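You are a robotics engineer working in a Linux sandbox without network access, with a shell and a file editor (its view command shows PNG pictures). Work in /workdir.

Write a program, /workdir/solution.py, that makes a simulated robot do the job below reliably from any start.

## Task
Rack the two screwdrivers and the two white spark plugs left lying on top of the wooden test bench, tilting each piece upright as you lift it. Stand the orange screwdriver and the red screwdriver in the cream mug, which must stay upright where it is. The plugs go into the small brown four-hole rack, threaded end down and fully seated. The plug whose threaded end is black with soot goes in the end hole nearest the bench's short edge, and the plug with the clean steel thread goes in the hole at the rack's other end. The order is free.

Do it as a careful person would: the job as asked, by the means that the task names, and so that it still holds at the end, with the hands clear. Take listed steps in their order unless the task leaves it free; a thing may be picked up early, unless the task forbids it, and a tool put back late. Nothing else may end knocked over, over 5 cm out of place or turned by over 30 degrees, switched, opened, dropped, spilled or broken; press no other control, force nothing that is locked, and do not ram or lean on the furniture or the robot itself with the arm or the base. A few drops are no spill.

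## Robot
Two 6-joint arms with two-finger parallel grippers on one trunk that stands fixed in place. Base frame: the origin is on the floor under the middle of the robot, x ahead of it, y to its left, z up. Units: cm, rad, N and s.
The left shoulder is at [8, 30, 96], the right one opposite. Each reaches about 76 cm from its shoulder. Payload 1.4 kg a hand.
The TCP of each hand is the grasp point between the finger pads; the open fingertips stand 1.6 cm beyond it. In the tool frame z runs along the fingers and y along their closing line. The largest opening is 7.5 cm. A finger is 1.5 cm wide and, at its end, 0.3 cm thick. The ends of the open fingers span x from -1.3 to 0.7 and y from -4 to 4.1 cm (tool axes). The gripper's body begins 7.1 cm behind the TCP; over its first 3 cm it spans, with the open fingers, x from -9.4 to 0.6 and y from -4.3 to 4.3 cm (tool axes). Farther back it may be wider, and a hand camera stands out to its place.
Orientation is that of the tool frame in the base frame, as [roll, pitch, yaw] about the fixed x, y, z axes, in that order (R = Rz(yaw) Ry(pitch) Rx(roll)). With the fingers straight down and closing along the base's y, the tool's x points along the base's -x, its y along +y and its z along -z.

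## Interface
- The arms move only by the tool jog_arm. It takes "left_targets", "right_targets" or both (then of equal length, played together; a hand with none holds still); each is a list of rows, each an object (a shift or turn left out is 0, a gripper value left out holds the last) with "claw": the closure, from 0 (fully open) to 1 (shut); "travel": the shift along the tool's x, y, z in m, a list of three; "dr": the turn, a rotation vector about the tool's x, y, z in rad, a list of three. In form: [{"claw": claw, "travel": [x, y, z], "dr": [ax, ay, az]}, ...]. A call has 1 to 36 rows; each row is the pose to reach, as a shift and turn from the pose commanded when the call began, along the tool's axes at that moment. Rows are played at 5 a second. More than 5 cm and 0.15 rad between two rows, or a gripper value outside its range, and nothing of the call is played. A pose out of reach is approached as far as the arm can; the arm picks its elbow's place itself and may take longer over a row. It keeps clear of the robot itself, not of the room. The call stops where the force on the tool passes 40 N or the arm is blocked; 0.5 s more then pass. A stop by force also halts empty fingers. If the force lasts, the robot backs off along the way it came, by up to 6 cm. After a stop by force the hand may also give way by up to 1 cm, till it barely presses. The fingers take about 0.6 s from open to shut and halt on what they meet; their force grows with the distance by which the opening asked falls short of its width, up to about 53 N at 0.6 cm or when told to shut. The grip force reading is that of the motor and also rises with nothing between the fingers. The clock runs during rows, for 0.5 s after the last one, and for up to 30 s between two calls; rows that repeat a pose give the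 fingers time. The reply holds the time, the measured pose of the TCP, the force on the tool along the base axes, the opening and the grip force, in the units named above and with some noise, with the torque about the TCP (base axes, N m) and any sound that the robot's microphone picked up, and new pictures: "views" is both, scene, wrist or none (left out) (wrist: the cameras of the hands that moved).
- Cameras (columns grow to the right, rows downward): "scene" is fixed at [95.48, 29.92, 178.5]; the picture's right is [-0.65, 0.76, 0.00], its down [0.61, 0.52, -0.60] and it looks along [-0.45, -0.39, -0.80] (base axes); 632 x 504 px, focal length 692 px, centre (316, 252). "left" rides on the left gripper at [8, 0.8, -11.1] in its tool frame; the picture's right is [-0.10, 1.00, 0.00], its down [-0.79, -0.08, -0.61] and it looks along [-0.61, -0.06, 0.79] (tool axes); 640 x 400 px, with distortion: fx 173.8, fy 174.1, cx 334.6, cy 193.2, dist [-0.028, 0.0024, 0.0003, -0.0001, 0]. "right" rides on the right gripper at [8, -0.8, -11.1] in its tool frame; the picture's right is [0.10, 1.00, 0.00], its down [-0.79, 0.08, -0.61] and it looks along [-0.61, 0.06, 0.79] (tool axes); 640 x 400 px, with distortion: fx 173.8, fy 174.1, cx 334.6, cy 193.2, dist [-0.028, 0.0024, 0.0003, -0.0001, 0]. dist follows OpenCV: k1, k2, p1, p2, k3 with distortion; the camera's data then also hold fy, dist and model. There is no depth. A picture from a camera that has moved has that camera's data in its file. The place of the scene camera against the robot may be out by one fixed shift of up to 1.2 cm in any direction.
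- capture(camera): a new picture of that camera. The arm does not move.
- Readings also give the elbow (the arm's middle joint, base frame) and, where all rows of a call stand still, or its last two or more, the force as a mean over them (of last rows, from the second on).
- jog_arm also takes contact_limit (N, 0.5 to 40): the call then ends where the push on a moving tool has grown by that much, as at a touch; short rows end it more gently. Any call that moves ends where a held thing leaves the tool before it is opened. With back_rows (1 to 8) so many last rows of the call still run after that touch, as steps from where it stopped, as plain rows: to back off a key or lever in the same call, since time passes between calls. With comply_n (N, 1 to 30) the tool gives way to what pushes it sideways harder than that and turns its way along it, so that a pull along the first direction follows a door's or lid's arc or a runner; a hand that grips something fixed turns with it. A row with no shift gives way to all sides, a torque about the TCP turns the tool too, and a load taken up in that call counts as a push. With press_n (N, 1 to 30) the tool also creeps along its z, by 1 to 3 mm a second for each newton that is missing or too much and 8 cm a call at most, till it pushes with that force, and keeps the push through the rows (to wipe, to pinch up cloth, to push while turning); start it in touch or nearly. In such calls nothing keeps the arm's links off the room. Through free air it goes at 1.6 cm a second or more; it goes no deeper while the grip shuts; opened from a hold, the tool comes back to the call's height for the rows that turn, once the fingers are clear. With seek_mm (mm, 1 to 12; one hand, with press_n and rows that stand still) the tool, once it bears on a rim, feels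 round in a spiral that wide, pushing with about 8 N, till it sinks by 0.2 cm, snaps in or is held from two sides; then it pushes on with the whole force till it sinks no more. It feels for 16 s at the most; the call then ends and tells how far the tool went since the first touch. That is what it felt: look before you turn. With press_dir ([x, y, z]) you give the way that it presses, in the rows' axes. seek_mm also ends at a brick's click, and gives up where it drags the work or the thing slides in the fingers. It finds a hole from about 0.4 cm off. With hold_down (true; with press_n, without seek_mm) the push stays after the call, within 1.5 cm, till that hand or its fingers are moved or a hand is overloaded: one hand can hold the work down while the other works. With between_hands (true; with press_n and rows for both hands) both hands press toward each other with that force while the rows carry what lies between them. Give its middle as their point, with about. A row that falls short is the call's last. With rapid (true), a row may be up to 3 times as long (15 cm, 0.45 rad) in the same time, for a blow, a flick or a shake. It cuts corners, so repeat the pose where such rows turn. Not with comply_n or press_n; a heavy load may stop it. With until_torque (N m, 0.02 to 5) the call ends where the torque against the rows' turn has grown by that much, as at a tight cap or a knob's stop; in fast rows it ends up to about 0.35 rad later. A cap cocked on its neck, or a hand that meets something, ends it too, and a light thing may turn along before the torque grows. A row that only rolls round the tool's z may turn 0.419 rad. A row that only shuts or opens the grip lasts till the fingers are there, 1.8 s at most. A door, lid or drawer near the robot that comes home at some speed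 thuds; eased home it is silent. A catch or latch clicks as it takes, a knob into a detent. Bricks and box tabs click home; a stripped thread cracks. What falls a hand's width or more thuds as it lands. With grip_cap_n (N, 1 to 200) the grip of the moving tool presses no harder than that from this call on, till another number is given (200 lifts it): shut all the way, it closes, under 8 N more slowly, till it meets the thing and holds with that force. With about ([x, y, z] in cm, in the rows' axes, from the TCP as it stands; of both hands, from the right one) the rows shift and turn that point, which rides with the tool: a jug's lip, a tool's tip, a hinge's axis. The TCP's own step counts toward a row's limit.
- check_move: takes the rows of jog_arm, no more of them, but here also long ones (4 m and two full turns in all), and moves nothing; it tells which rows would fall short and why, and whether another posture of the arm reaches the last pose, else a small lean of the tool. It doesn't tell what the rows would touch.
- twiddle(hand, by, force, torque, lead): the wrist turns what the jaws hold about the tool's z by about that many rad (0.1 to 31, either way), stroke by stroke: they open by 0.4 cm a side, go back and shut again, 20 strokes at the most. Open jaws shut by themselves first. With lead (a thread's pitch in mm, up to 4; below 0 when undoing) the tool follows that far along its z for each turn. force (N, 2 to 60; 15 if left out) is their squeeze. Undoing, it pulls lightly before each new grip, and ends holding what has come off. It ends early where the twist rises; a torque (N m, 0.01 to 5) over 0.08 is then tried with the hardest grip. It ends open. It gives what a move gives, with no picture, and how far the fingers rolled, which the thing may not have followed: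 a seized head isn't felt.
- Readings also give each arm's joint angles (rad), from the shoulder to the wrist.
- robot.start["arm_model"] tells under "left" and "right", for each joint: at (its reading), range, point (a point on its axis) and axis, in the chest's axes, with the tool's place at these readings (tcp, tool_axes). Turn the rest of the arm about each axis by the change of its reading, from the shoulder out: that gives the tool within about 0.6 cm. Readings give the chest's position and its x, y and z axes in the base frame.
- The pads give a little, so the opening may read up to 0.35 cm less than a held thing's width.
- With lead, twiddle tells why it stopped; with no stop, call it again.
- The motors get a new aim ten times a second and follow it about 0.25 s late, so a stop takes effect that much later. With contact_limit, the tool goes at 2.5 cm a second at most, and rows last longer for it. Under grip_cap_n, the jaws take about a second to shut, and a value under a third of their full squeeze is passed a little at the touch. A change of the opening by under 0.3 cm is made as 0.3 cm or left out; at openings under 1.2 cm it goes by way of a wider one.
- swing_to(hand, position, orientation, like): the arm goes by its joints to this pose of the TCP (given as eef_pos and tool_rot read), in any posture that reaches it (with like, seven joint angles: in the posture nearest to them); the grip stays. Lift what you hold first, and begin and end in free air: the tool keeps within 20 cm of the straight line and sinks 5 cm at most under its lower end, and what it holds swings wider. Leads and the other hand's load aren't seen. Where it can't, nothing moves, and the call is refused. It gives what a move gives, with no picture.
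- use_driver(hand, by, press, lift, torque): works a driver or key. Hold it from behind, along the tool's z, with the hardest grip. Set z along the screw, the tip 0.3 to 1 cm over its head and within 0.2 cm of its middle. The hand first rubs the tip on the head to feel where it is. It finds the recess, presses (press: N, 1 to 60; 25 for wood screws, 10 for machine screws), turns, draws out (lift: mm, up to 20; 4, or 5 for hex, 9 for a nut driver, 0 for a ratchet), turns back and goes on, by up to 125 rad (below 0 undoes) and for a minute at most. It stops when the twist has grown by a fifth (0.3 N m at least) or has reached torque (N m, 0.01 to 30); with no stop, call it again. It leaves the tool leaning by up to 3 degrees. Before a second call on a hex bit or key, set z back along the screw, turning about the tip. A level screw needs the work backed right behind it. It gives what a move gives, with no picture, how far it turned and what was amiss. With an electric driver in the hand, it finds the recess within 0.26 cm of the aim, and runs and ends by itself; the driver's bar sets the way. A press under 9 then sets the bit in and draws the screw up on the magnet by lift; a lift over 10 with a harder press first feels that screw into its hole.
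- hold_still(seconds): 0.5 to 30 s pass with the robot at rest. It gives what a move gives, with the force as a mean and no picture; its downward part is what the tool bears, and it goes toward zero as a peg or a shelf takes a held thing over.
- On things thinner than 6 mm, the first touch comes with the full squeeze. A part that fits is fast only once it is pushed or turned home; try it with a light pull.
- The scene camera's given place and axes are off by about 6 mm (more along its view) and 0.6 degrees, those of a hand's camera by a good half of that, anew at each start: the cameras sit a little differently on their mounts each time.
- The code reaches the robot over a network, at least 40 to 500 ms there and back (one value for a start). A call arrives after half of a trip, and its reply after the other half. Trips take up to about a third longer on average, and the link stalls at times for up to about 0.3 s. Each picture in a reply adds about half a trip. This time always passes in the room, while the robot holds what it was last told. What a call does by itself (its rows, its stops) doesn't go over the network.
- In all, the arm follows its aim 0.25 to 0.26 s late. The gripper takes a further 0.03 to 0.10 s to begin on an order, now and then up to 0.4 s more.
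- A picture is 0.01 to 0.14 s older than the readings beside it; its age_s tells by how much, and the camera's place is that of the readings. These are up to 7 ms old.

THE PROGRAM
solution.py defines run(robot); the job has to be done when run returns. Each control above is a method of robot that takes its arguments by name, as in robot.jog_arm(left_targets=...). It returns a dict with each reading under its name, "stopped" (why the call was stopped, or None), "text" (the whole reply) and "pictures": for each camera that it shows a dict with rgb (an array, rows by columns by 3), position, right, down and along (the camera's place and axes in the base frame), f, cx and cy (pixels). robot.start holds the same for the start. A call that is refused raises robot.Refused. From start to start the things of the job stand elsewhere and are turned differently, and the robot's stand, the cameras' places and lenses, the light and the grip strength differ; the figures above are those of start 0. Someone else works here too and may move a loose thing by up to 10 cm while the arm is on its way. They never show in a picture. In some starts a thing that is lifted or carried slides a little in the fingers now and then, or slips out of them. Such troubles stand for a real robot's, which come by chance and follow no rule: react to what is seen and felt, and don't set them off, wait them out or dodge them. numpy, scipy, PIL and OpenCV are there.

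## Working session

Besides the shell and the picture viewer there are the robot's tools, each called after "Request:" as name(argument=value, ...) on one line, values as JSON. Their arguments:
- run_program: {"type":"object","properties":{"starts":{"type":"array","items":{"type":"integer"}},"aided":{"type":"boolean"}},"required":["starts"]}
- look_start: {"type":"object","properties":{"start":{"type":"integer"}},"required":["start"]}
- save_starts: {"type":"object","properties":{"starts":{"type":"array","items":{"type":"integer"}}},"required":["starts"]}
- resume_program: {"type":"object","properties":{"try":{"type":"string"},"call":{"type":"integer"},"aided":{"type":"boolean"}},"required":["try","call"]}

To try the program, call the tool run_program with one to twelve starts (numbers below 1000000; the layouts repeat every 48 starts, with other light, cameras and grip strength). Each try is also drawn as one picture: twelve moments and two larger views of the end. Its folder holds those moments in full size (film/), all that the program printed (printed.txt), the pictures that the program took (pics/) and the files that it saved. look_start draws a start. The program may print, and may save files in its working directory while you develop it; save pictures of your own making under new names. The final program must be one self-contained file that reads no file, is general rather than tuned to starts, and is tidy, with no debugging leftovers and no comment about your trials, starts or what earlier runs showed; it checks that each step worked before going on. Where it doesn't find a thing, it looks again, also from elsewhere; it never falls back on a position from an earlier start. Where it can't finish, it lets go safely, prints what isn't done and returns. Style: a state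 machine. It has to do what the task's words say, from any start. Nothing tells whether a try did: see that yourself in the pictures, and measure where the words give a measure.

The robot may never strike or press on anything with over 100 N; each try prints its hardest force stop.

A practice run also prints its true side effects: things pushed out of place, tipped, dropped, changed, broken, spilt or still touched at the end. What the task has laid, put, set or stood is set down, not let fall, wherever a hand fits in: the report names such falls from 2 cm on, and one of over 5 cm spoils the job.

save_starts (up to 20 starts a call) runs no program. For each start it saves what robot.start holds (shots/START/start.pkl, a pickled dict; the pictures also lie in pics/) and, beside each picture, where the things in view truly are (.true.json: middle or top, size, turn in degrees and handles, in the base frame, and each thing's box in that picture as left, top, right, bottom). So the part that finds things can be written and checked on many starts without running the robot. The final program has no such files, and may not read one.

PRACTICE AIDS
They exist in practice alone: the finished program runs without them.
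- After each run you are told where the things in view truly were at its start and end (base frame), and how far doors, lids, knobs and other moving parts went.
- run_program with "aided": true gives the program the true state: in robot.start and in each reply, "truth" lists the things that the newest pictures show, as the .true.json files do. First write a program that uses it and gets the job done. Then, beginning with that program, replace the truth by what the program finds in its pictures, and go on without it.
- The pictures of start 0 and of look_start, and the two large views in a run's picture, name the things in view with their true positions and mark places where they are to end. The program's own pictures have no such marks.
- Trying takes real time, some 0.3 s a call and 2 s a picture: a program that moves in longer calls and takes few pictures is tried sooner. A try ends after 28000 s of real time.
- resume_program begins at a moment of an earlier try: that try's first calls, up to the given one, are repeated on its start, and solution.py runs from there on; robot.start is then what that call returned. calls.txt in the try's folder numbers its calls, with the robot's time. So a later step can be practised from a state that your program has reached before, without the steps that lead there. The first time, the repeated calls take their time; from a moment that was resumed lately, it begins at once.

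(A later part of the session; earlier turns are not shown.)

```bash
cd /workdir; ls dev dev/src; wc -l dev/src/*; cat dev/src/*7*
```

```text
dev:
__pycache__
an.py
an1.py
an2.py
an3.py
build.py
cam.py
cams.pkl
col.py
disc.pkl
ds.py
ds2.py
e1.py
e2.py
ed.py
elbow.pkl
fing.pkl
fing.py
fing2.py
fing3.py
fingm.pkl
geo.py
held.pkl
jerr.pkl
kin.py
log.py
lying.pkl
m1.png
m2.png
m3.png
meas.pkl
mont.py
o1.txt
o2.txt
o_0.txt
o_1.txt
o_2.txt
o_3.txt
reg.py
replay.py
shim_dev.py
shim_exp.py
shim_ins.py
sol.py
src
src_v1
src_v2
src_v3
src_v4
src_v5
t1.py
t3.py
t_bench.py
t_cal.py
t_cal2.py
t_col.py
t_disc.py
t_elbow.py
t_find.py
t_held.py
t_held2.py
t_held3.py
t_ins.py
t_ins2.py
t_lead.py
t_lead2.py
t_lying.py
t_match.py
t_moved.py
t_one.py
t_plan.py
t_plugs.py
t_rematch.py
t_replay.py
t_stand.py
t_sw.py
t_sw2.py
t_sw3.py
t_swing.py
t_two.py
t_white.py
t_why.py
t_wide.py
track.py
w1.pkl
w2.pkl

dev/src:
1_geometry.py
2_calibration.py
3_find.py
4_plan.py
5_arm.py
6_bench.py
7_job.py
  183 dev/src/1_geometry.py
  354 dev/src/2_calibration.py
  328 dev/src/3_find.py
  380 dev/src/4_plan.py
   99 dev/src/5_arm.py
  209 dev/src/6_bench.py
  428 dev/src/7_job.py
 1981 total
# ----------------------------------------------------------------------------------------------
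# The state machine
# ----------------------------------------------------------------------------------------------

class State(Enum):
    CLEAR = "clear"
    SURVEY = "survey"
    LOOK = "look"
    SEARCH = "search"
    CHOOSE = "choose"
    APPROACH = "approach"
    GRIP = "grip"
    CARRY = "carry"
    ALIGN = "align"
    LOWER = "lower"
    RELEASE = "release"
    RECOVER = "recover"
    FINISH = "finish"


# Postures high above the bench from which a hand camera overlooks it.
TOUR = np.array([[0.05, 0.1, 1.3, 1.35, 1.57, 0.0], [0.1, 0.45, 0.85, 1.35, 1.57, 1.5],
                 [0.0, 0.45, 0.85, 1.35, 1.57, -1.5], [0.1, 0.3, 1.3, 0.6, 1.57, 0.0], [0.0, 0.3, 1.1, 1.2, 1.2, 0.5]])
SWIVEL, SHOULDER_UP = np.eye(6)[0], -np.eye(6)[1]
TOURS = {"right": TOUR + 0.35 * SWIVEL, "left": TOUR + 0.55 * SWIVEL}
MOST_STEPS, MOST_TRIES, MOST_SURVEYS, MOST_SEARCHES, MOST_STOPS = 400, 12, 3, 4, 6


def camera_mount(start, side):
    """A hand camera's stated pose in the tool frame."""
    turn = Rotation.from_euler("xyz", start[side + "_tool_rot"]).as_matrix()
    return np.linalg.inv(pose_of(turn, np.array(start[side + "_eef_pos"]))) @ Camera(side, start["pictures"][side]).pose


def held_pose(tool, pose):
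    """A piece's pose in the tool frame once the fingers have centred it."""
    inside = np.linalg.inv(tool) @ pose
    return frame(inside[:3, 3] * [1, 0, 1], inside[:3, 2] * [1, 0, 1], UP)


class Job:
    """Each state is a method that acts, checks the outcome and returns the next state."""

    def __init__(self, robot):
        self.robot, self.bench = robot, Bench()
        self.arms = {side: Arm(robot, side) for side in SIDES}
        self.arm = self.arms["right"]
        self.calibration, self.wood = None, {}
        self.piece = self.grasp = self.hold = self.setdown = self.origin = None
        self.surveys = self.searches = self.dead_ends = self.misses = self.stops = 0
        self.gripped_width = 0.0

    def run(self):
        state = State.CLEAR
        for _ in range(MOST_STEPS):
            if state is State.FINISH or self.stops > MOST_STOPS:
                break
            note("STATE", state.value, self.piece and self.piece.name, self.arm.side)  # dev
            try:
                state = getattr(self, state.value)()
                self.stops = 0
            except (Stopped, self.robot.Refused) as trouble:
                print(f"{state.value} was interrupted: {trouble}")
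                self.stops += 1
                state = State.RECOVER if self.bench.rack is not None else State.CLEAR
        self.finish()

    # Helpers

    def planner(self, leeway=0.0):
        return Planner(self.calibration, self.bench.room(), self.bench.rim, leeway)

    def tool(self):
        return self.calibration.chain(self.arm.side, self.arm.q)[0]

    def joints(self, tool):
        return self.calibration.joints(self.arm.side, tool)

    def holding(self):
        return self.bench.held is not None and self.arm.width > 0.2

    def grip_changed(self):
        return abs(self.arm.width - self.gripped_width) > 0.4 * self.piece.kind.slack

    def view(self, camera, readings):
        """A picture, placed and with both arms in the way, given their readings at the time."""
        pose = (self.calibration.scene_pose() if camera.name == "scene"
                else self.calibration.camera_pose(camera.name, readings[camera.name])[0])
        view = View(camera.at(pose), self.wood[camera.name])
        for side, q in readings.items():
            tool, points, _ = self.calibration.chain(side, q)
            fingers = finger_spheres(self.arms[side].width)
            fingers[:, 3] = np.maximum(fingers[:, 3], 0.3 - 0.2 * fingers[:, 2]) + 0.1
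            view = view.behind(np.r_[arm_spheres(tool, points), moved_spheres(tool, fingers)])
        return view

    def readings(self):
        return {side: arm.q for side, arm in self.arms.items()}

    def observe(self, *pieces):
        """Look with the scene camera and the working hand's; follow the holders, the load and these pieces."""
        cameras = sorted(self.arm.pictures("both"), key=lambda camera: camera.name != "scene")
        for camera in cameras[1:]:
            self.calibration.map.last = None  # dev
            self.calibration.see_bench(camera, self.arm.q, self.bench.cover())
            note("bench", self.calibration.map.last, np.degrees(self.calibration.innovation[:3]), self.calibration.innovation[3:])  # dev
        views = [self.view(camera, self.readings()) for camera in cameras]
        if self.holding():
            self.follow_held(views)
        self.bench.update(views, pieces)
        snapshot(self, views)  # dev

    def follow_held(self, views):
        """See whether the piece has slid or swung in the fingers."""
        piece, tool = self.piece, self.tool()
        views, pivot = self.bench.hiding(views, piece.name), dot(PAD - self.hold[:3, 3], self.hold[:3, 2])
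        pose = fit_held(piece.shape, views, tool @ self.hold, pivot)
        if self.grip_changed():
            pose = fit_swung(piece.shape, views, tool @ self.hold, pose, pivot)
        note("held", (np.linalg.inv(tool @ self.hold) @ pose)[:3, 3], apart(piece, pose, tool @ self.hold))  # dev
        if apart(piece, pose, tool @ self.hold) > piece.kind.slack:
            self.hold = np.linalg.inv(tool) @ pose
        piece.pose = tool @ self.hold

    def travel(self, goal):
        """Move the working arm to a posture by a clear route."""
        load = self.piece.spheres(self.hold) if self.bench.held else NOTHING
        opening = self.arm.width if self.bench.held else self.arm.opening
        self.arm.follow(self.planner().route(self.arm.side, self.arm.q, goal, opening, load)[1:])

    def glide(self, tool, pace, free=True):
        """Move the working hand straight to a pose nearby; returns the readings that it should give."""
        start = self.tool()
        count = 1 + int(length(tool[:3, 3] - start[:3, 3]) / 2.5)
        shares = np.linspace(0, 1, count + 1)[1:, None]
        path = self.joints(pose_of(turn_of(shares * rotvec_of(tool[:3, :3] @ start[:3, :3].T)) @ start[:3, :3],
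                                   start[:3, 3] + shares * (tool[:3, 3] - start[:3, 3])))
        self.arm.follow(path, pace, free)
        return path[-1]

    def park(self):
        if length(self.arm.q - PARKED) > 0.1:
            self.travel(PARKED)
            self.arm.swing(PARKED)

    def withdraw(self):
        """Open the hand and take it straight off whatever is between its fingers."""
        self.arm.set_opening(max(self.arm.opening, self.piece.kind.openings[0]))
        self.bench.held, self.arm.weight = None, 0.0
        self.arm.follow(self.planner().way_out(self.arm.side, self.arm.q, self.arm.opening), 1.5)

    def above_piece(self):
        pose = self.piece.pose
        return shifted(pose @ self.grasp.on_piece, -HOVER * pose[:3, :3] @ self.grasp.inward)

    def above_setdown(self):
        return shifted(self.setdown.pose, self.setdown.back) @ np.linalg.inv(self.hold)

    def way_back(self):
        """A setdown with the hand where it took the piece, or higher if the piece now hangs lower."""
        tool, lift = self.origin
        sunk = max(BENCH - 0.3 - lowest(self.piece.spheres(tool @ self.hold)), 0.0)
        return Setdown(0.0, shifted(tool @ self.hold, sunk * UP), lift, self.grasp.opening, False)

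    def target(self):
        """The point that the place of letting go is tied to."""
        if not self.setdown.final:
            return np.zeros(3)
        return self.bench.rim if self.piece.hole is None else carry(self.bench.rack, HOLES)[self.piece.hole]

    def seating(self):
        """Whether a plug is on its way into its hole."""
        return self.setdown.final and self.piece.hole is not None

    def shortfall(self):
        """How far the held piece is above where it is to be let go."""
        return (self.tool() @ self.hold)[2, 3] - self.setdown.pose[2, 3]

    def descend(self):
        """Come down in stages, each correcting the last; a plug caught on its shoulder is worked around."""
        stages = [share * self.setdown.back for share in (0.7, 0.35, 0.0, 0.0)]
        stages += list(0.3 * level(2.4 * np.arange(5 if self.seating() else 1)))
        correction = np.zeros(3)
        for stage in stages:
            goal = shifted(self.setdown.pose, stage)
            self.glide(shifted(goal, correction) @ np.linalg.inv(self.hold), 0.7, free=False)
            error = (goal - self.tool() @ self.hold)[:3, 3]
            note("sunk", stage, -error)  # dev
            if error[2] < -1.8 or self.shortfall() < 0.15:
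                return
            correction = np.clip(correction + 0.8 * error, [-1.0, -1.0, -0.6], [1.0, 1.0, 0.3])

    # States

    def clear(self):
        """Lift the hands and take them out of the scene camera's view."""
        self.surveys += 1
        if self.surveys > MOST_SURVEYS:
            return State.FINISH
        if self.surveys == 1:
            rows = [{"travel": [0.01 * step, 0.0, -0.03 * step]} for step in range(1, 5)]
            self.robot.jog_arm(left_targets=rows, right_targets=rows)
        for arm in self.arms.values():
            arm.swing(PARKED)
        return State.SURVEY

    def survey(self):
        """Calibrate both arms on a tour over the bench and find everything; a repeat looks from elsewhere."""
        shots = [(self.arm.pictures("scene")[0], self.readings())]
        self.calibration = Calibration(shots[0][0], {side: camera_mount(self.robot.start, side) for side in SIDES})
        matches = []
        for side, arm in self.arms.items():
            taken, tour = [], TOURS[side] + 0.1 * (self.surveys - 1) * SWIVEL
            for posture in tour:
                arm.follow([posture])
                taken.append((arm.pictures("wrist")[0], self.readings()))
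            arm.follow([tour[0], PARKED])
            self.calibration.see_fingers([camera for camera, _ in taken])
            matches.append(sum(self.calibration.see_bench(camera, readings[side]) for camera, readings in taken))
            self.wood[side] = wood_colour([camera.at(self.calibration.camera_pose(side, readings[side])[0])
                                           for camera, readings in taken])
            shots += taken
        note("matches", matches)  # dev
        if min(matches) < 2:
            return State.CLEAR
        self.calibration.freeze_scene()
        self.wood["scene"] = wood_colour([shots[0][0]])
        views = [self.view(*shot) for shot in shots[:1] + shots[2:4] + shots[7:9]]
        self.bench.find_rack(views)
        if self.bench.rack is None:
            return State.CLEAR
        self.bench.update(views, self.bench.pieces)
        snapshot(self, views)  # dev
        return State.LOOK

    def look(self):
        """With the hands out of the way, see where everything is and what is done."""
        self.park()
        views = [self.view(self.arm.pictures("scene")[0], self.readings())]
        self.bench.update(views, self.bench.pieces)
        snapshot(self, views)  # dev
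        if all(piece.placed for piece in self.bench.pieces):
            return State.FINISH
        missing = self.bench.rim is None or any(piece.pose is None for piece in self.bench.pieces)
        return State.SEARCH if missing and self.searches < MOST_SEARCHES else State.CHOOSE

    def search(self):
        """Look for what is missing with a hand camera, from several places."""
        self.arm = self.arms[SIDES[self.searches % 2]]
        self.searches += 1
        for posture in TOURS[self.arm.side]:
            self.travel(posture)
            self.observe(*self.bench.pieces)
            if self.bench.rim is not None and all(piece.pose is not None for piece in self.bench.pieces):
                break
        return State.LOOK

    def choose(self):
        """Pick the next piece: screwdrivers first and the near plug last, unless that is awkward."""
        planner, options = self.planner(), []
        for piece, delay in zip(self.bench.pieces, (0, 0, 15, 30)):
            wanted = piece.pose is not None and not piece.placed and piece.tries < MOST_TRIES
            if wanted and (piece.hole is not None or self.bench.rim is not None) and all(
                    cost > delay for cost, _, _ in options):
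                grasp = planner.grasp(piece)
                if grasp:
                    options.append((grasp.cost + delay, piece, grasp))
        if not options:
            self.dead_ends += 1
            return State.SEARCH if self.dead_ends % 2 else self.make_room(planner)
        _, self.piece, self.grasp = min(options, key=lambda option: option[0])
        note("grasp", self.piece.name, self.grasp.side, self.grasp.cost, self.grasp.on_piece[:3, 2], self.grasp.on_piece[:3, 3], self.grasp.opening)  # dev
        self.piece.tries += 1
        if self.grasp.side != self.arm.side:
            self.park()
            self.arm = self.arms[self.grasp.side]
        return State.APPROACH

    def make_room(self, planner):
        """Where one screwdriver bars the other's way into the mug, have it stood anew."""
        done, left = sorted(self.bench.pieces[:2], key=lambda piece: not piece.placed)
        if not done.placed or left.placed or left.pose is None or max(done.tries, left.tries) >= MOST_TRIES:
            return State.FINISH
        if planner.final_grips(left) or not planner.grasp(done):
            return State.FINISH
        done.placed, done.in_the_way = False, True
        done.tries += 3
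        return State.CHOOSE

    def approach(self):
        """Bring the open hand over the piece, looking twice in case it has been moved."""
        planned = self.piece.pose
        self.arm.set_opening(self.grasp.opening)
        for height in (0.1, 0.0):
            goal = self.joints(self.above_piece()) + height * SHOULDER_UP
            self.travel(goal) if height else self.arm.follow([goal], 2.0)
            self.observe(self.piece)
            if self.piece.pose is None:
                return State.LOOK
            if self.piece.placed or apart(self.piece, planned, self.piece.pose) > 1.0:
                return State.CHOOSE
        return State.GRIP

    def grip(self):
        """Come down on the piece, shut the fingers and lift it."""
        piece, hover = self.piece, self.above_piece()
        if length(hover[:3, 3] - self.tool()[:3, 3]) > 0.3:
            self.glide(hover, 1.5)
        tool = piece.pose @ self.grasp.on_piece
        self.arm.settle(self.glide(tool, 1.0), PAD, 0.18)
        self.arm.set_opening(0.0)
        note("width", self.arm.width)  # dev
        if piece.kind.widths[0] < self.arm.width < piece.kind.widths[1]:
            self.bench.held, self.hold, self.arm.weight = piece, held_pose(self.tool(), piece.pose), piece.kind.weight
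            lift = piece.pose[:3, :3] @ self.grasp.lift
            self.origin = self.tool(), lift
            self.misses, self.gripped_width, piece.in_the_way = 0, self.arm.width, False
            self.glide(shifted(tool, lift), 1.5)
            self.observe()
        if not self.holding():
            print(f"missed the {piece.name}")
            return State.RECOVER
        return State.CARRY

    def carry(self):
        """Take the piece to above its place, or to where it can be gripped anew."""
        piece, side, planner = self.piece, self.arm.side, self.planner()
        on_piece = np.linalg.inv(self.hold)
        self.setdown = planner.final_setdown(piece, side, on_piece)
        if self.grasp.direct and not np.isfinite(self.setdown.cost):
            self.setdown = self.planner(leeway=1.0).final_setdown(piece, side, on_piece)
        if self.setdown.cost > 25 or self.misses > 2:
            relay = planner.relay_setdown(piece, side, on_piece, planner.relays(piece, planner.final_grips(piece)))
            if relay.cost < (np.inf if self.misses > 2 else self.setdown.cost):
                self.setdown = relay
        if not np.isfinite(self.setdown.cost) or self.misses > 4:
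            self.setdown = self.way_back()
        note("setdown", self.setdown.final, self.setdown.cost, self.setdown.pose[:3, 3], self.setdown.pose[:3, 2])  # dev
        self.travel(self.joints(self.above_setdown()) + 0.05 * SHOULDER_UP)
        return State.ALIGN

    def align(self):
        """Bring the piece's tip right over its place, by sight."""
        piece, planned = self.piece, self.hold
        tolerance = 0.2 if self.seating() else 0.5
        for _ in range(5):
            before = self.target()
            self.observe()
            if not self.holding():
                print(f"the {piece.name} has slipped out")
                return State.RECOVER
            if self.grip_changed():
                print(f"the {piece.name} has shifted in the fingers")
                self.misses, self.gripped_width = max(self.misses, 3), self.arm.width
                return State.CARRY
            shift = self.target() - before
            if apart(piece, planned, self.hold) > 1.5 or length(shift) > 1.0:
                return State.CARRY
            self.setdown.pose = shifted(self.setdown.pose, shift)
            off = piece.pose[:3, 3] - self.setdown.pose[:3, 3] - self.setdown.back
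            note("off", off)  # dev
            if length(off[:2]) < tolerance and abs(off[2]) < 0.6:
                break
            self.arm.settle(self.glide(self.above_setdown(), 1.5), self.hold[:3, 3], tolerance)
        return State.LOWER

    def lower(self):
        """Lower the piece into its place, and check that it got all the way down."""
        piece = self.piece
        self.descend()
        if not self.holding():
            return State.RECOVER
        piece.pose, short = self.tool() @ self.hold, self.shortfall()
        note("short", piece.pose[:3, 3] - self.setdown.pose[:3, 3])  # dev
        if short < (0.3 if self.seating() else 1.3) or not self.setdown.final or self.misses > 5:
            return State.RELEASE
        print(f"the {piece.name} stopped {short:.1f} cm short")
        self.misses += 1
        self.glide(self.above_setdown(), 1.5)
        return State.ALIGN if self.misses < 3 else State.CARRY

    def release(self):
        """Let go, back off and see how the piece has come to rest."""
        piece = self.piece
        self.arm.set_opening(*np.linspace(self.arm.width + 0.3, self.setdown.opening, 4))
        piece.placed = self.setdown.final
        if is_lying(piece.pose):
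            middle = carry(piece.pose, piece.kind.middle * UP[None])[0]
            piece.pose = lying(piece.kind, middle, heading(-piece.pose[:3, 2]))
        self.withdraw()
        self.observe(piece)
        return State.LOOK

    def recover(self):
        """After a miss, a slip or a stop: go on with the piece if it is still held, or start afresh."""
        if self.stops > 1:
            self.arm.swing(folded(self.arm.q, 0.8) + 0.12 * SHOULDER_UP)
        if self.holding():
            self.misses += 1
            self.arm.follow([self.arm.q + 0.05 * SHOULDER_UP], 1.5)
            return State.CARRY if self.misses < 9 else State.FINISH
        if self.bench.held:
            self.piece.pose = None
        if self.piece:
            self.withdraw()
        return State.LOOK

    def finish(self):
        """Put back what is still in the hand, take the hand away and tell what is not done."""
        try:
            if self.bench.held:
                self.setdown = self.way_back()
                self.travel(self.joints(self.above_setdown()))
                self.glide(self.setdown.pose @ np.linalg.inv(self.hold), 0.7, free=False)
                self.withdraw()
            if self.bench.rack is not None:
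                self.park()
        except (Stopped, self.robot.Refused) as trouble:
            print(f"finish was interrupted: {trouble}")
            self.robot.jog_arm(**{self.arm.side + "_targets": [{"claw": 0.0}] * 3})
        undone = [piece.name for piece in self.bench.pieces if not piece.placed]
        print("Not done: " + ", ".join(undone) if undone else "All four pieces are in place.")


def run(robot):
    Job(robot).run()
```

```bash
cd /workdir; cat dev/src/4_plan.py
```

```text
# ----------------------------------------------------------------------------------------------
# The pieces, the room around them, and planning
# ----------------------------------------------------------------------------------------------

@dataclass(eq=False)
class Kind:
    """How one sort of piece lies and can be gripped; places along it count from its tip."""
    rest: float             # height of its axis when it lies on the bench
    middle: float           # middle of its coloured part
    body: np.ndarray        # spheres that cover it
    stand_spots: tuple      # where to grip it to stand it up
    stand_leans: tuple      # and how far the fingers then lean toward its tip, in degrees
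    carry_spots: tuple      # where to grip it to lay it elsewhere
    openings: tuple         # finger openings to come down with, the roomier one first
    widths: tuple           # least and most that the opening reads with it well gripped
    weight: float           # in N
    slack: float            # a seeming slide in the fingers that is within the cameras' error
    seen: float             # the least quality of a fit that counts as seeing it


def balls(centres, radii):
    return np.concatenate([centres, np.broadcast_to(radii, centres.shape[:-1])[..., None]], -1)


def beads(heights, radii):
    return balls(np.outer(heights, UP), radii)


SPARK_PLUG = Kind(1.04, 5.0, beads([0.5, 1.4, 2.4, 3.5, 4.8, 5.7, 6.6, 7.3, 8.1],
                                   [0.8, 0.8, 1.0, 1.25, 0.75, 0.7, 0.6, 0.55, 0.4]),
                  (5.7,), (26, 31, 36), (3.5,), (3.8, 3.0), (0.8, 2.7), 0.5, 0.35, 0.5)
SCREWDRIVER = Kind(1.3, 12.0, beads([0.3, 1.5, 2.7, 3.9, 5.1, 6.3, 8.2, 9.7, 11.2, 12.7, 14.2, 15.8],
                                    [0.4] * 6 + [1.55] * 6),
                   (12.0, 13.5), (-8, 2, 12, 22, 32), (11.5,), (5.2, 4.3), (2.0, 3.4), 0.68, 1.0, 0.65)


@dataclass(eq=False)
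class Piece:
    name: str
    kind: Kind
    shape: Shape
    hole: int = None        # a plug's hole in the rack
    pose: np.ndarray = None  # origin at the tip, z toward the other end; None while it is not found
    placed: bool = False
    in_the_way: bool = False
    tries: int = 0

    def spheres(self, pose):
        return moved_spheres(pose, self.kind.body)


def moved_spheres(pose, spheres):
    return balls(carry(pose, spheres[..., :3]), spheres[..., 3])


FINGER = np.array([(x, thickness / 2, z, thickness / 2) for z, belly, back, thickness, count in (
    (1.42, -0.75, 0.45, 0.36, 3), (0.7, -1.5, 0.4, 0.5, 4), (-0.3, -2.4, 0.35, 0.65, 4),
    (-1.6, -3.5, 0.15, 1.0, 4), (-3.2, -4.9, -0.2, 1.7, 4), (-5.2, -7.0, -0.6, 2.6, 4))
    for x in np.linspace(belly, back, count)])
PALM = np.array([(x, y, -8.6, 1.9) for x in (-8.0, -5.6, -3.2, -0.8) for y in (-3.0, 0.0, 3.0)]
                + [(-4.4, 0, -12.5, 3.2), (-4.4, 0, -16.6, 3.6), (2.0, 0, -13, 1.5), (5.0, 0, -13, 1.5),
                   (8.7, 0, -12.0, 2.5)])
PAD = np.array([-0.3, 0.0, 1.0])


def finger_spheres(opening):
    one = FINGER + np.multiply.outer(opening, [0, 0.5, 0, 0])[..., None, :]
    return np.concatenate([one, one * [1, -1, 1, 1]], -2)


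def arm_spheres(tool, points):
    """Spheres over the gripper's body, the camera and the forearm."""
    elbow, knuckle, wrist = (points[..., i, :] for i in (2, 3, 4))
    links = np.stack([elbow + share * (knuckle - elbow) for share in (0, 0.2, 0.4, 0.6, 0.8, 1)] + [wrist], -2)
    return np.concatenate([moved_spheres(tool, PALM), balls(links, 3.8)], -2)


# What is fixed beside the rack, in the rack's frame: middle, half sizes, corner radius, height.
FIXTURES = {"plug tester": ((10.0, 34.0), (17.0, 15.0), 0.5, 12.0),
            "tester's jar": ((10.0, 34.0), (15.0, 11.0), 0.5, 22.0),
            "hitch ball": ((22.5, 11.0), (0.0, 0.0), 3.2, 11.0),
            "lamps": ((44.0, -1.0), (12.5, 1.0), 3.2, 4.5)}
BENCH_EDGES = np.array([(-14.0, -43.0), (60.0, 18.0)])


class Room:
    """What a hand and its load keep clear of; each obstacle is grown by the least gap it needs."""

    def __init__(self, rack, rim, handle, pieces):
        self.rack, self.pieces, self.blocks = rack, pieces, []
        for name, (middle, half, radius, height) in FIXTURES.items():
            self.add(name, rack, middle, half, radius, BENCH + height, 0.8)
        self.add("rack", rack, (1.5 * HOLE_PITCH, 0), (11.7, 3.1), 0, HOLE_FLOOR, 0.4)
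        self.add("rack", rack, (1.5 * HOLE_PITCH, 0), (1.5 * HOLE_PITCH, 0), SLEEVE_RADIUS, SLEEVE_TOP, 0.4)
        if rim is not None:
            mug = frame(rim, UP, level(handle))
            self.add("mug", mug, (0, 0), (0, 0), MUG_RADIUS, rim[2], 0.6)
            self.add("mug", mug, (5.3, 0), (1.3, 0), 1.1, rim[2] - 1.0, 0.6)

    def add(self, name, pose, middle, half, radius, top, gap):
        origin = pose[:2, 3] + pose[:2, :2] @ middle
        self.blocks.append((name, origin, pose[:2, :2], np.array(half), radius + gap, top + gap))

    def clearance(self, spheres, skip=()):
        """The smallest gap between each set of spheres and the obstacles, the bench top aside."""
        least = np.full(spheres.shape[:-1], 4.0)
        for name, origin, axes, half, radius, top in self.blocks:
            if name not in skip:
                near = spheres[..., 2] - spheres[..., 3] < top + 4
                close = spheres[near]
                aside = length(np.maximum(np.abs((close[:, :2] - origin) @ axes) - half, 0)) - radius
                above = close[:, 2] - top
                gap = np.where((aside > 0) & (above > 0), np.hypot(aside, above), np.maximum(aside, above))
                least[near] = np.minimum(least[near], gap - close[:, 3])
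        for piece in self.pieces:
            if piece.name not in skip:
                body = piece.spheres(piece.pose)
                near = length(spheres[..., :3] - body[:, :3].mean(0)) < 13 + spheres[..., 3]
                close = spheres[near]
                gap = (length(close[:, None, :3] - body[:, :3]) - body[:, 3]).min(-1) - close[:, 3]
                least[near] = np.minimum(least[near], gap - 0.5 if piece.placed else 1.5 * gap + 0.3)
        return least.min(-1)

    def inside_edges(self, points):
        """How far within the working part of the bench top these points are."""
        local = (points[..., :2] - self.rack[:2, 3]) @ self.rack[:2, :2]
        return np.minimum(local - BENCH_EDGES[0], BENCH_EDGES[1] - local).min(-1)


def penalty(value, least, ample):
    return np.where(value < least, np.inf, 6 * (1 - ramp(value, least, ample)) ** 2)


def lowest(spheres):
    return (spheres[..., 2] - spheres[..., 3]).min(-1)


def lying(kind, middle, turn):
    """The pose of a piece on the bench with its coloured part here and its tip pointing that way."""
    tip = middle * [1, 1, 0] + (BENCH + kind.rest) * UP + kind.middle * level(turn)
    return frame(tip, -level(turn), -UP)


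def is_lying(pose):
    return pose[2, 2] < 0.7


def rolled(pose, angle):
    return pose @ pose_of(spin(2, angle), np.zeros(3))


def grip_on(pose, spot, lean, flip, opening):
    """The tool pose that takes a piece along its x axis, and how far the fingertips pass its axis."""
    turn = frame(np.zeros(3), level(0 * lean) * np.cos(lean)[..., None] - UP * np.sin(lean)[..., None],
                 -flip[..., None] * UP)[..., :3, :3]
    tool = pose @ pose_of(turn, spot[..., None] * UP - turn @ PAD)
    fingers = moved_spheres(tool, finger_spheres(opening))
    inward = pose[..., :3, 0]
    passed = (dot(fingers[..., :3] - pose[..., None, :3, 3], inward[..., None, :]) + fingers[..., 3]).max(-1)
    deeper = np.minimum((lowest(fingers) - BENCH - 0.15) / np.maximum(-inward[..., 2], 1e-3), 1.15 - passed)
    return shifted(tool, deeper[..., None] * inward), passed + deeper


@dataclass
class Grasp:
    cost: float
    side: str
    on_piece: np.ndarray    # the tool's pose in the piece's frame
    inward: np.ndarray      # the way the fingers come in, in the piece's frame
    lift: np.ndarray        # the move that takes the piece clear, in the piece's frame
    opening: float
    direct: bool = False    # whether this grip is meant to take the piece all the way


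@dataclass
class Setdown:
    cost: float
    pose: np.ndarray        # where the piece is let go
    back: np.ndarray        # from there to where it hovers first
    opening: float
    final: bool


HOVER = 4.5
RELAY_COST = 9.0


class Planner:
    """Chooses grips, places to let go and routes for one state of the room; leeway eases its limits a little."""

    def __init__(self, calibration, room, rim, leeway=0.0):
        self.calibration, self.room, self.rim, self.leeway = calibration, room, rim, leeway

    def hand_clearance(self, side, q, opening, skip=()):
        tool, points, _ = self.calibration.chain(side, q)
        arm, fingers = arm_spheres(tool, points), moved_spheres(tool, finger_spheres(opening))
        gap = self.room.clearance(np.concatenate([arm, fingers], -2), skip)
        return np.minimum(gap, lowest(arm) - BENCH - 0.6)

    def reach_cost(self, side, tools, back, opening, skip=()):
        """The cost of tool poses that are come at from a hover; infinite where they cannot be."""
        cost = np.zeros(len(tools))
        back, opening = np.broadcast_to(back, (len(tools), 3)), np.broadcast_to(opening, len(tools))
        for share in (1, 0):
            rough = solve(side, shifted(tools, share * back))
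            cost[joint_margin(rough) < -0.06] = np.inf
        for share in (1, 0):
            ok = np.flatnonzero(np.isfinite(cost))
            q = self.calibration.joints(side, shifted(tools[ok], share * back[ok]))
            true = q + self.calibration.joint_error(side, q)
            margin = np.minimum(joint_margin(q), joint_margin(true) + 0.02)
            cost[ok] += 0.6 * penalty(margin, 0.04 - 0.02 * self.leeway, 0.22)
            cost[ok] += 10 * ramp(q[:, 2], 0.75, 0.5) ** 2
            q, ok = q[np.isfinite(cost[ok])], ok[np.isfinite(cost[ok])]
            cost[ok] += penalty(self.hand_clearance(side, q, opening[ok], skip), -0.3 * self.leeway, 1.3)
        return cost

    def pick_cost(self, piece, side, poses, spot, lean, flip, opening):
        tools, passed = grip_on(poses, spot, lean, flip, opening)
        cost = self.reach_cost(side, tools, -HOVER * poses[..., :3, 0], opening, [piece.name])
        return cost + penalty(passed, 0.2, 0.85), tools

    def seats(self, piece):
        """Ways for a plug to stand in its hole."""
        seat = carry(self.room.rack, HOLES)[piece.hole] * [1, 1, 0] + HOLE_FLOOR * UP
        poses = frame(seat, UP, level(np.radians(np.arange(0, 360, 4))))
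        return poses, np.tile((SLEEVE_TOP - HOLE_FLOOR + 1.5) * UP, (len(poses), 1)), np.zeros(len(poses))

    def stands(self, piece):
        """Ways for a screwdriver to stand in the mug; the first leans as it will rest, out of the second's way."""
        others = [other for other in self.room.pieces if other is not piece]
        place, lean, askew = combinations(np.radians(np.arange(0, 360, 15)), np.radians([9, 17, 25]),
                                          np.radians([-50, 0, 50]))
        toward = level(place + askew)
        axis = UP * np.cos(lean)[:, None] + toward * np.sin(lean)[:, None]
        mouth = self.rim + 1.5 * level(place)
        tip = mouth - axis * (MUG_HEIGHT - MUG_FLOOR - 0.3) / axis[:, 2:]
        back = mouth - tip + 1.5 * axis
        poses = frame(tip, axis, toward)
        gap = np.min([self.room.clearance(piece.spheres(shifted(poses, share * back)), ["mug", piece.name])
                      for share in (0, 0.25, 0.5, 0.75, 1)], 0)
        needed = np.array([*carry(self.room.rack, HOLES)[[0, 3]], *[o.pose[:3, 3] for o in others if not o.placed]])
        crowding = length((self.rim + 5.5 * toward[:, None] - needed)[..., :2]).min(1)
        cost = penalty(gap, -1.6 - 0.3 * self.leeway, 0.2) + np.abs(askew) + 4 * ramp(crowding, 13, 5)
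        base = min(ARM_BASE.values(), key=lambda base: length(base - self.rim))
        if any(other.placed and other.hole is None for other in others):
            cost += 6 * (lean - lean.min())
        else:
            cost += 8 * (lean.max() - lean) + 12 * ramp(toward @ unit(base - self.rim), 0.0, 1.0) ** 2
        cost[length((tip - self.rim)[:, :2]) > MUG_BORE - 1.0] = np.inf
        cost[length(tip + back + piece.kind.middle * axis - base) > REACH] = np.inf
        best = np.argsort(cost)[:90]
        way, turn = combinations(best[np.isfinite(cost[best])], np.radians(np.arange(0, 360, 12)))
        return frame(tip[way], axis[way], level(turn)), back[way], cost[way]

    def final_setdown(self, piece, side, on_piece, ways=None):
        """The best way to put a piece that is held like this where it belongs."""
        poses, back, cost = ways or (self.stands(piece) if piece.hole is None else self.seats(piece))
        opening = piece.kind.openings[0]
        if not len(poses):
            return Setdown(np.inf, None, None, opening, True)
        cost = cost + self.reach_cost(side, poses @ on_piece, back, opening, [piece.name])
        best = np.argmin(cost)
        return Setdown(cost[best], poses[best], back[best], opening, True)

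    def final_grips(self, piece):
        """The grips from which a piece can be put in its place: side, spot, lean, flip and cost."""
        kind, grips = piece.kind, []
        ways = self.stands(piece) if piece.hole is None else self.seats(piece)
        flat = lying(kind, np.zeros(3), 0.0)
        for side, spot, lean, flip in itertools.product(SIDES, kind.stand_spots, np.radians(kind.stand_leans), (1, -1)):
            tool, _ = grip_on(flat, np.array(spot), np.array(lean), np.array(flip), kind.openings[0])
            cost = self.final_setdown(piece, side, np.linalg.inv(flat) @ tool, ways).cost
            if np.isfinite(cost):
                grips.append((side, spot, lean, flip, cost))
        return sorted(grips, key=lambda grip: grip[-1])

    def relays(self, piece, grips):
        """Free places to lay a piece, with the cost of the rest of its way from each."""
        kind = piece.kind
        x, y, turn = combinations(np.arange(38, 62, 2.5), np.arange(-42, 26, 2.5), np.radians(np.arange(0, 360, 15)))
        poses = lying(kind, np.c_[x, y, 0 * x], turn)
        body = piece.spheres(poses)
        inside = self.room.inside_edges(body[..., :3])
        cost = penalty(inside[:, kind.body[:, 3] > 0.5].min(1), 2.5, 6.0) + penalty(inside.min(1), -3.0, 1.0) / 3
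        cost += penalty(self.room.clearance(body, [piece.name]), 0.6, 2.5)
        poses, cost = poses[np.isfinite(cost)], cost[np.isfinite(cost)]
        onward = 40 + length(carry(poses, kind.middle * UP[None])[:, 0, :2] - [44, 0])
        for side in SIDES:
            for _, *grip, last in [grip for grip in grips if grip[0] == side][:4]:
                pick, _ = self.pick_cost(piece, side, poses, *map(np.array, grip), kind.openings[0])
                onward = np.minimum(onward, 1.5 * pick + last)
        best = np.argsort(cost + onward)[:250]
        return poses[best], (cost + onward)[best] + RELAY_COST

    def relay_setdown(self, piece, side, on_piece, relays):
        """The best way to lay down a piece that is held like this; one that hangs from the fingers goes tip first."""
        poses, cost = relays
        opening = piece.kind.openings[0]
        if not len(poses):
            return Setdown(np.inf, None, None, opening, False)
        rolls, pitches = ([0, 180], [15, 30, 42]) if on_piece[2, 2] < -0.75 else ([0, -20, 20], [0])
        way, roll, pitch = combinations(np.arange(len(poses)), np.radians(rolls), np.radians(pitches))
        poses = rolled(poses[way] @ pose_of(spin(1, -pitch), np.zeros(3)), roll - heading(on_piece[:3, 2]))
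        cost = cost[way] + 5 * (np.abs(np.sin(roll)) + pitch)
        fingers = moved_spheres(poses @ on_piece, finger_spheres(opening))
        drop = np.maximum(BENCH + 0.1 - lowest(fingers), 0.1)
        poses = shifted(poses, drop[:, None] * UP)
        cost += penalty(-drop, -1.6, -0.2) + self.reach_cost(side, poses @ on_piece, HOVER * UP, opening, [piece.name])
        best = np.argmin(cost)
        return Setdown(cost[best], poses[best], HOVER * UP, opening, False)

    def grasps(self, piece, side, spots, leans, flips):
        """The best roll and opening for each of these grips on a piece where it is now."""
        rolls = np.radians([0, -8, 8, -16, 16, -24, 24, -34, 34] if is_lying(piece.pose) else np.arange(0, 360, 10))
        which, roll, opening = combinations(np.arange(len(spots)), rolls, piece.kind.openings)
        poses = rolled(piece.pose, roll)
        cost, tools = self.pick_cost(piece, side, poses, spots[which], leans[which], flips[which], opening)
        cost += opening < piece.kind.openings[0]
        if is_lying(piece.pose):
            lift = -HOVER * level(roll)
            cost += 5 * np.abs(roll)
        else:
            lip = SLEEVE_TOP if piece.hole is not None else BENCH + MUG_HEIGHT
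            lift = np.tile(((lip - piece.pose[2, 3]) / piece.pose[2, 2] + 1.5) * UP, (len(roll), 1))
            cost += self.reach_cost(side, tools, piece.pose[:3, :3] @ lift[0], opening, [piece.name])
        best = cost.reshape(len(spots), -1).argmin(1) + np.arange(len(spots)) * (len(cost) // len(spots))
        return [Grasp(cost[i], side, np.linalg.inv(piece.pose) @ tools[i], level(roll[i]), lift[i], opening[i])
                for i in best if np.isfinite(cost[i])]

    def grasp(self, piece):
        """The grasp that begins the cheapest way of a piece to its place; None if there is no way."""
        grips, options = self.final_grips(piece), []
        for side, spot, lean, flip, last in grips:
            for grasp in self.grasps(piece, side, np.array([spot]), np.array([lean]), np.array([flip])):
                grasp.cost, grasp.direct = grasp.cost + last, True
                options.append(grasp)
        if grips and min((grasp.cost for grasp in options), default=np.inf) > RELAY_COST + grips[0][-1]:
            relays = self.relays(piece, grips)
            carrying = combinations(piece.kind.carry_spots, np.radians([-36, -24, -12, 0, 12, 24, 36]), [1, -1])
            for side in SIDES:
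                for grasp in self.grasps(piece, side, *carrying):
                    grasp.cost += self.relay_setdown(piece, side, grasp.on_piece, relays).cost
                    options.append(grasp)
        return min((grasp for grasp in options if np.isfinite(grasp.cost)), key=lambda g: g.cost, default=None)

    def way_out(self, side, q, opening):
        """Joint angles along a short straight move that takes the open hand off what it let go."""
        tool = self.calibration.chain(side, q)[0]
        options = []
        for rising in (0.0, 0.3, 0.6, 1.0, 2.0):
            way = unit(rising * UP - tool[:3, 2])
            path = self.calibration.joints(side, shifted(tool, np.outer([1.5, 3.0, 4.5, 6.0], way)))
            room = np.minimum(self.hand_clearance(side, path, opening), 2).mean()
            options.append((room + 40 * min(joint_margin(path).min() - 0.03, 0) - 0.5 * abs(rising - 0.3), path))
        path = max(options, key=lambda option: option[0])[1]
        return np.clip(path, JOINT_LOW + 0.03, JOINT_HIGH - 0.03)

    def route(self, side, start, goal, opening, load):
        """Joint angles along a clear way between two postures, lifted at the shoulder as far as needed."""
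        def gaps(path):
            tool = self.calibration.chain(side, path)[0]
            ends = moved_spheres(tool, np.r_[finger_spheres(opening), load])
            return np.min([self.hand_clearance(side, path, opening), self.room.clearance(ends),
                           lowest(ends) - BENCH - 1.0], 0)

        first, last = gaps(np.array([start, goal]))
        options = []
        for before, after in sorted(itertools.product((0, 0.07, 0.15, 0.25, 0.4), repeat=2), key=sum):
            corners = [start, start - before * np.eye(6)[1], goal - after * np.eye(6)[1], goal]
            path = np.concatenate([np.linspace(a, b, 2 + int(np.abs(b - a).max() / 0.03))[1:]
                                   for a, b in zip(corners, corners[1:])])
            need = np.minimum.reduce([first + 6 * length(path - start), last + 6 * length(path - goal),
                                      np.full(len(path), 2.5)])
            options.append(((gaps(path) - need).min(), corners))
            if options[-1][0] > -0.3:
                break
        return max(options, key=lambda option: option[0])[1]
```

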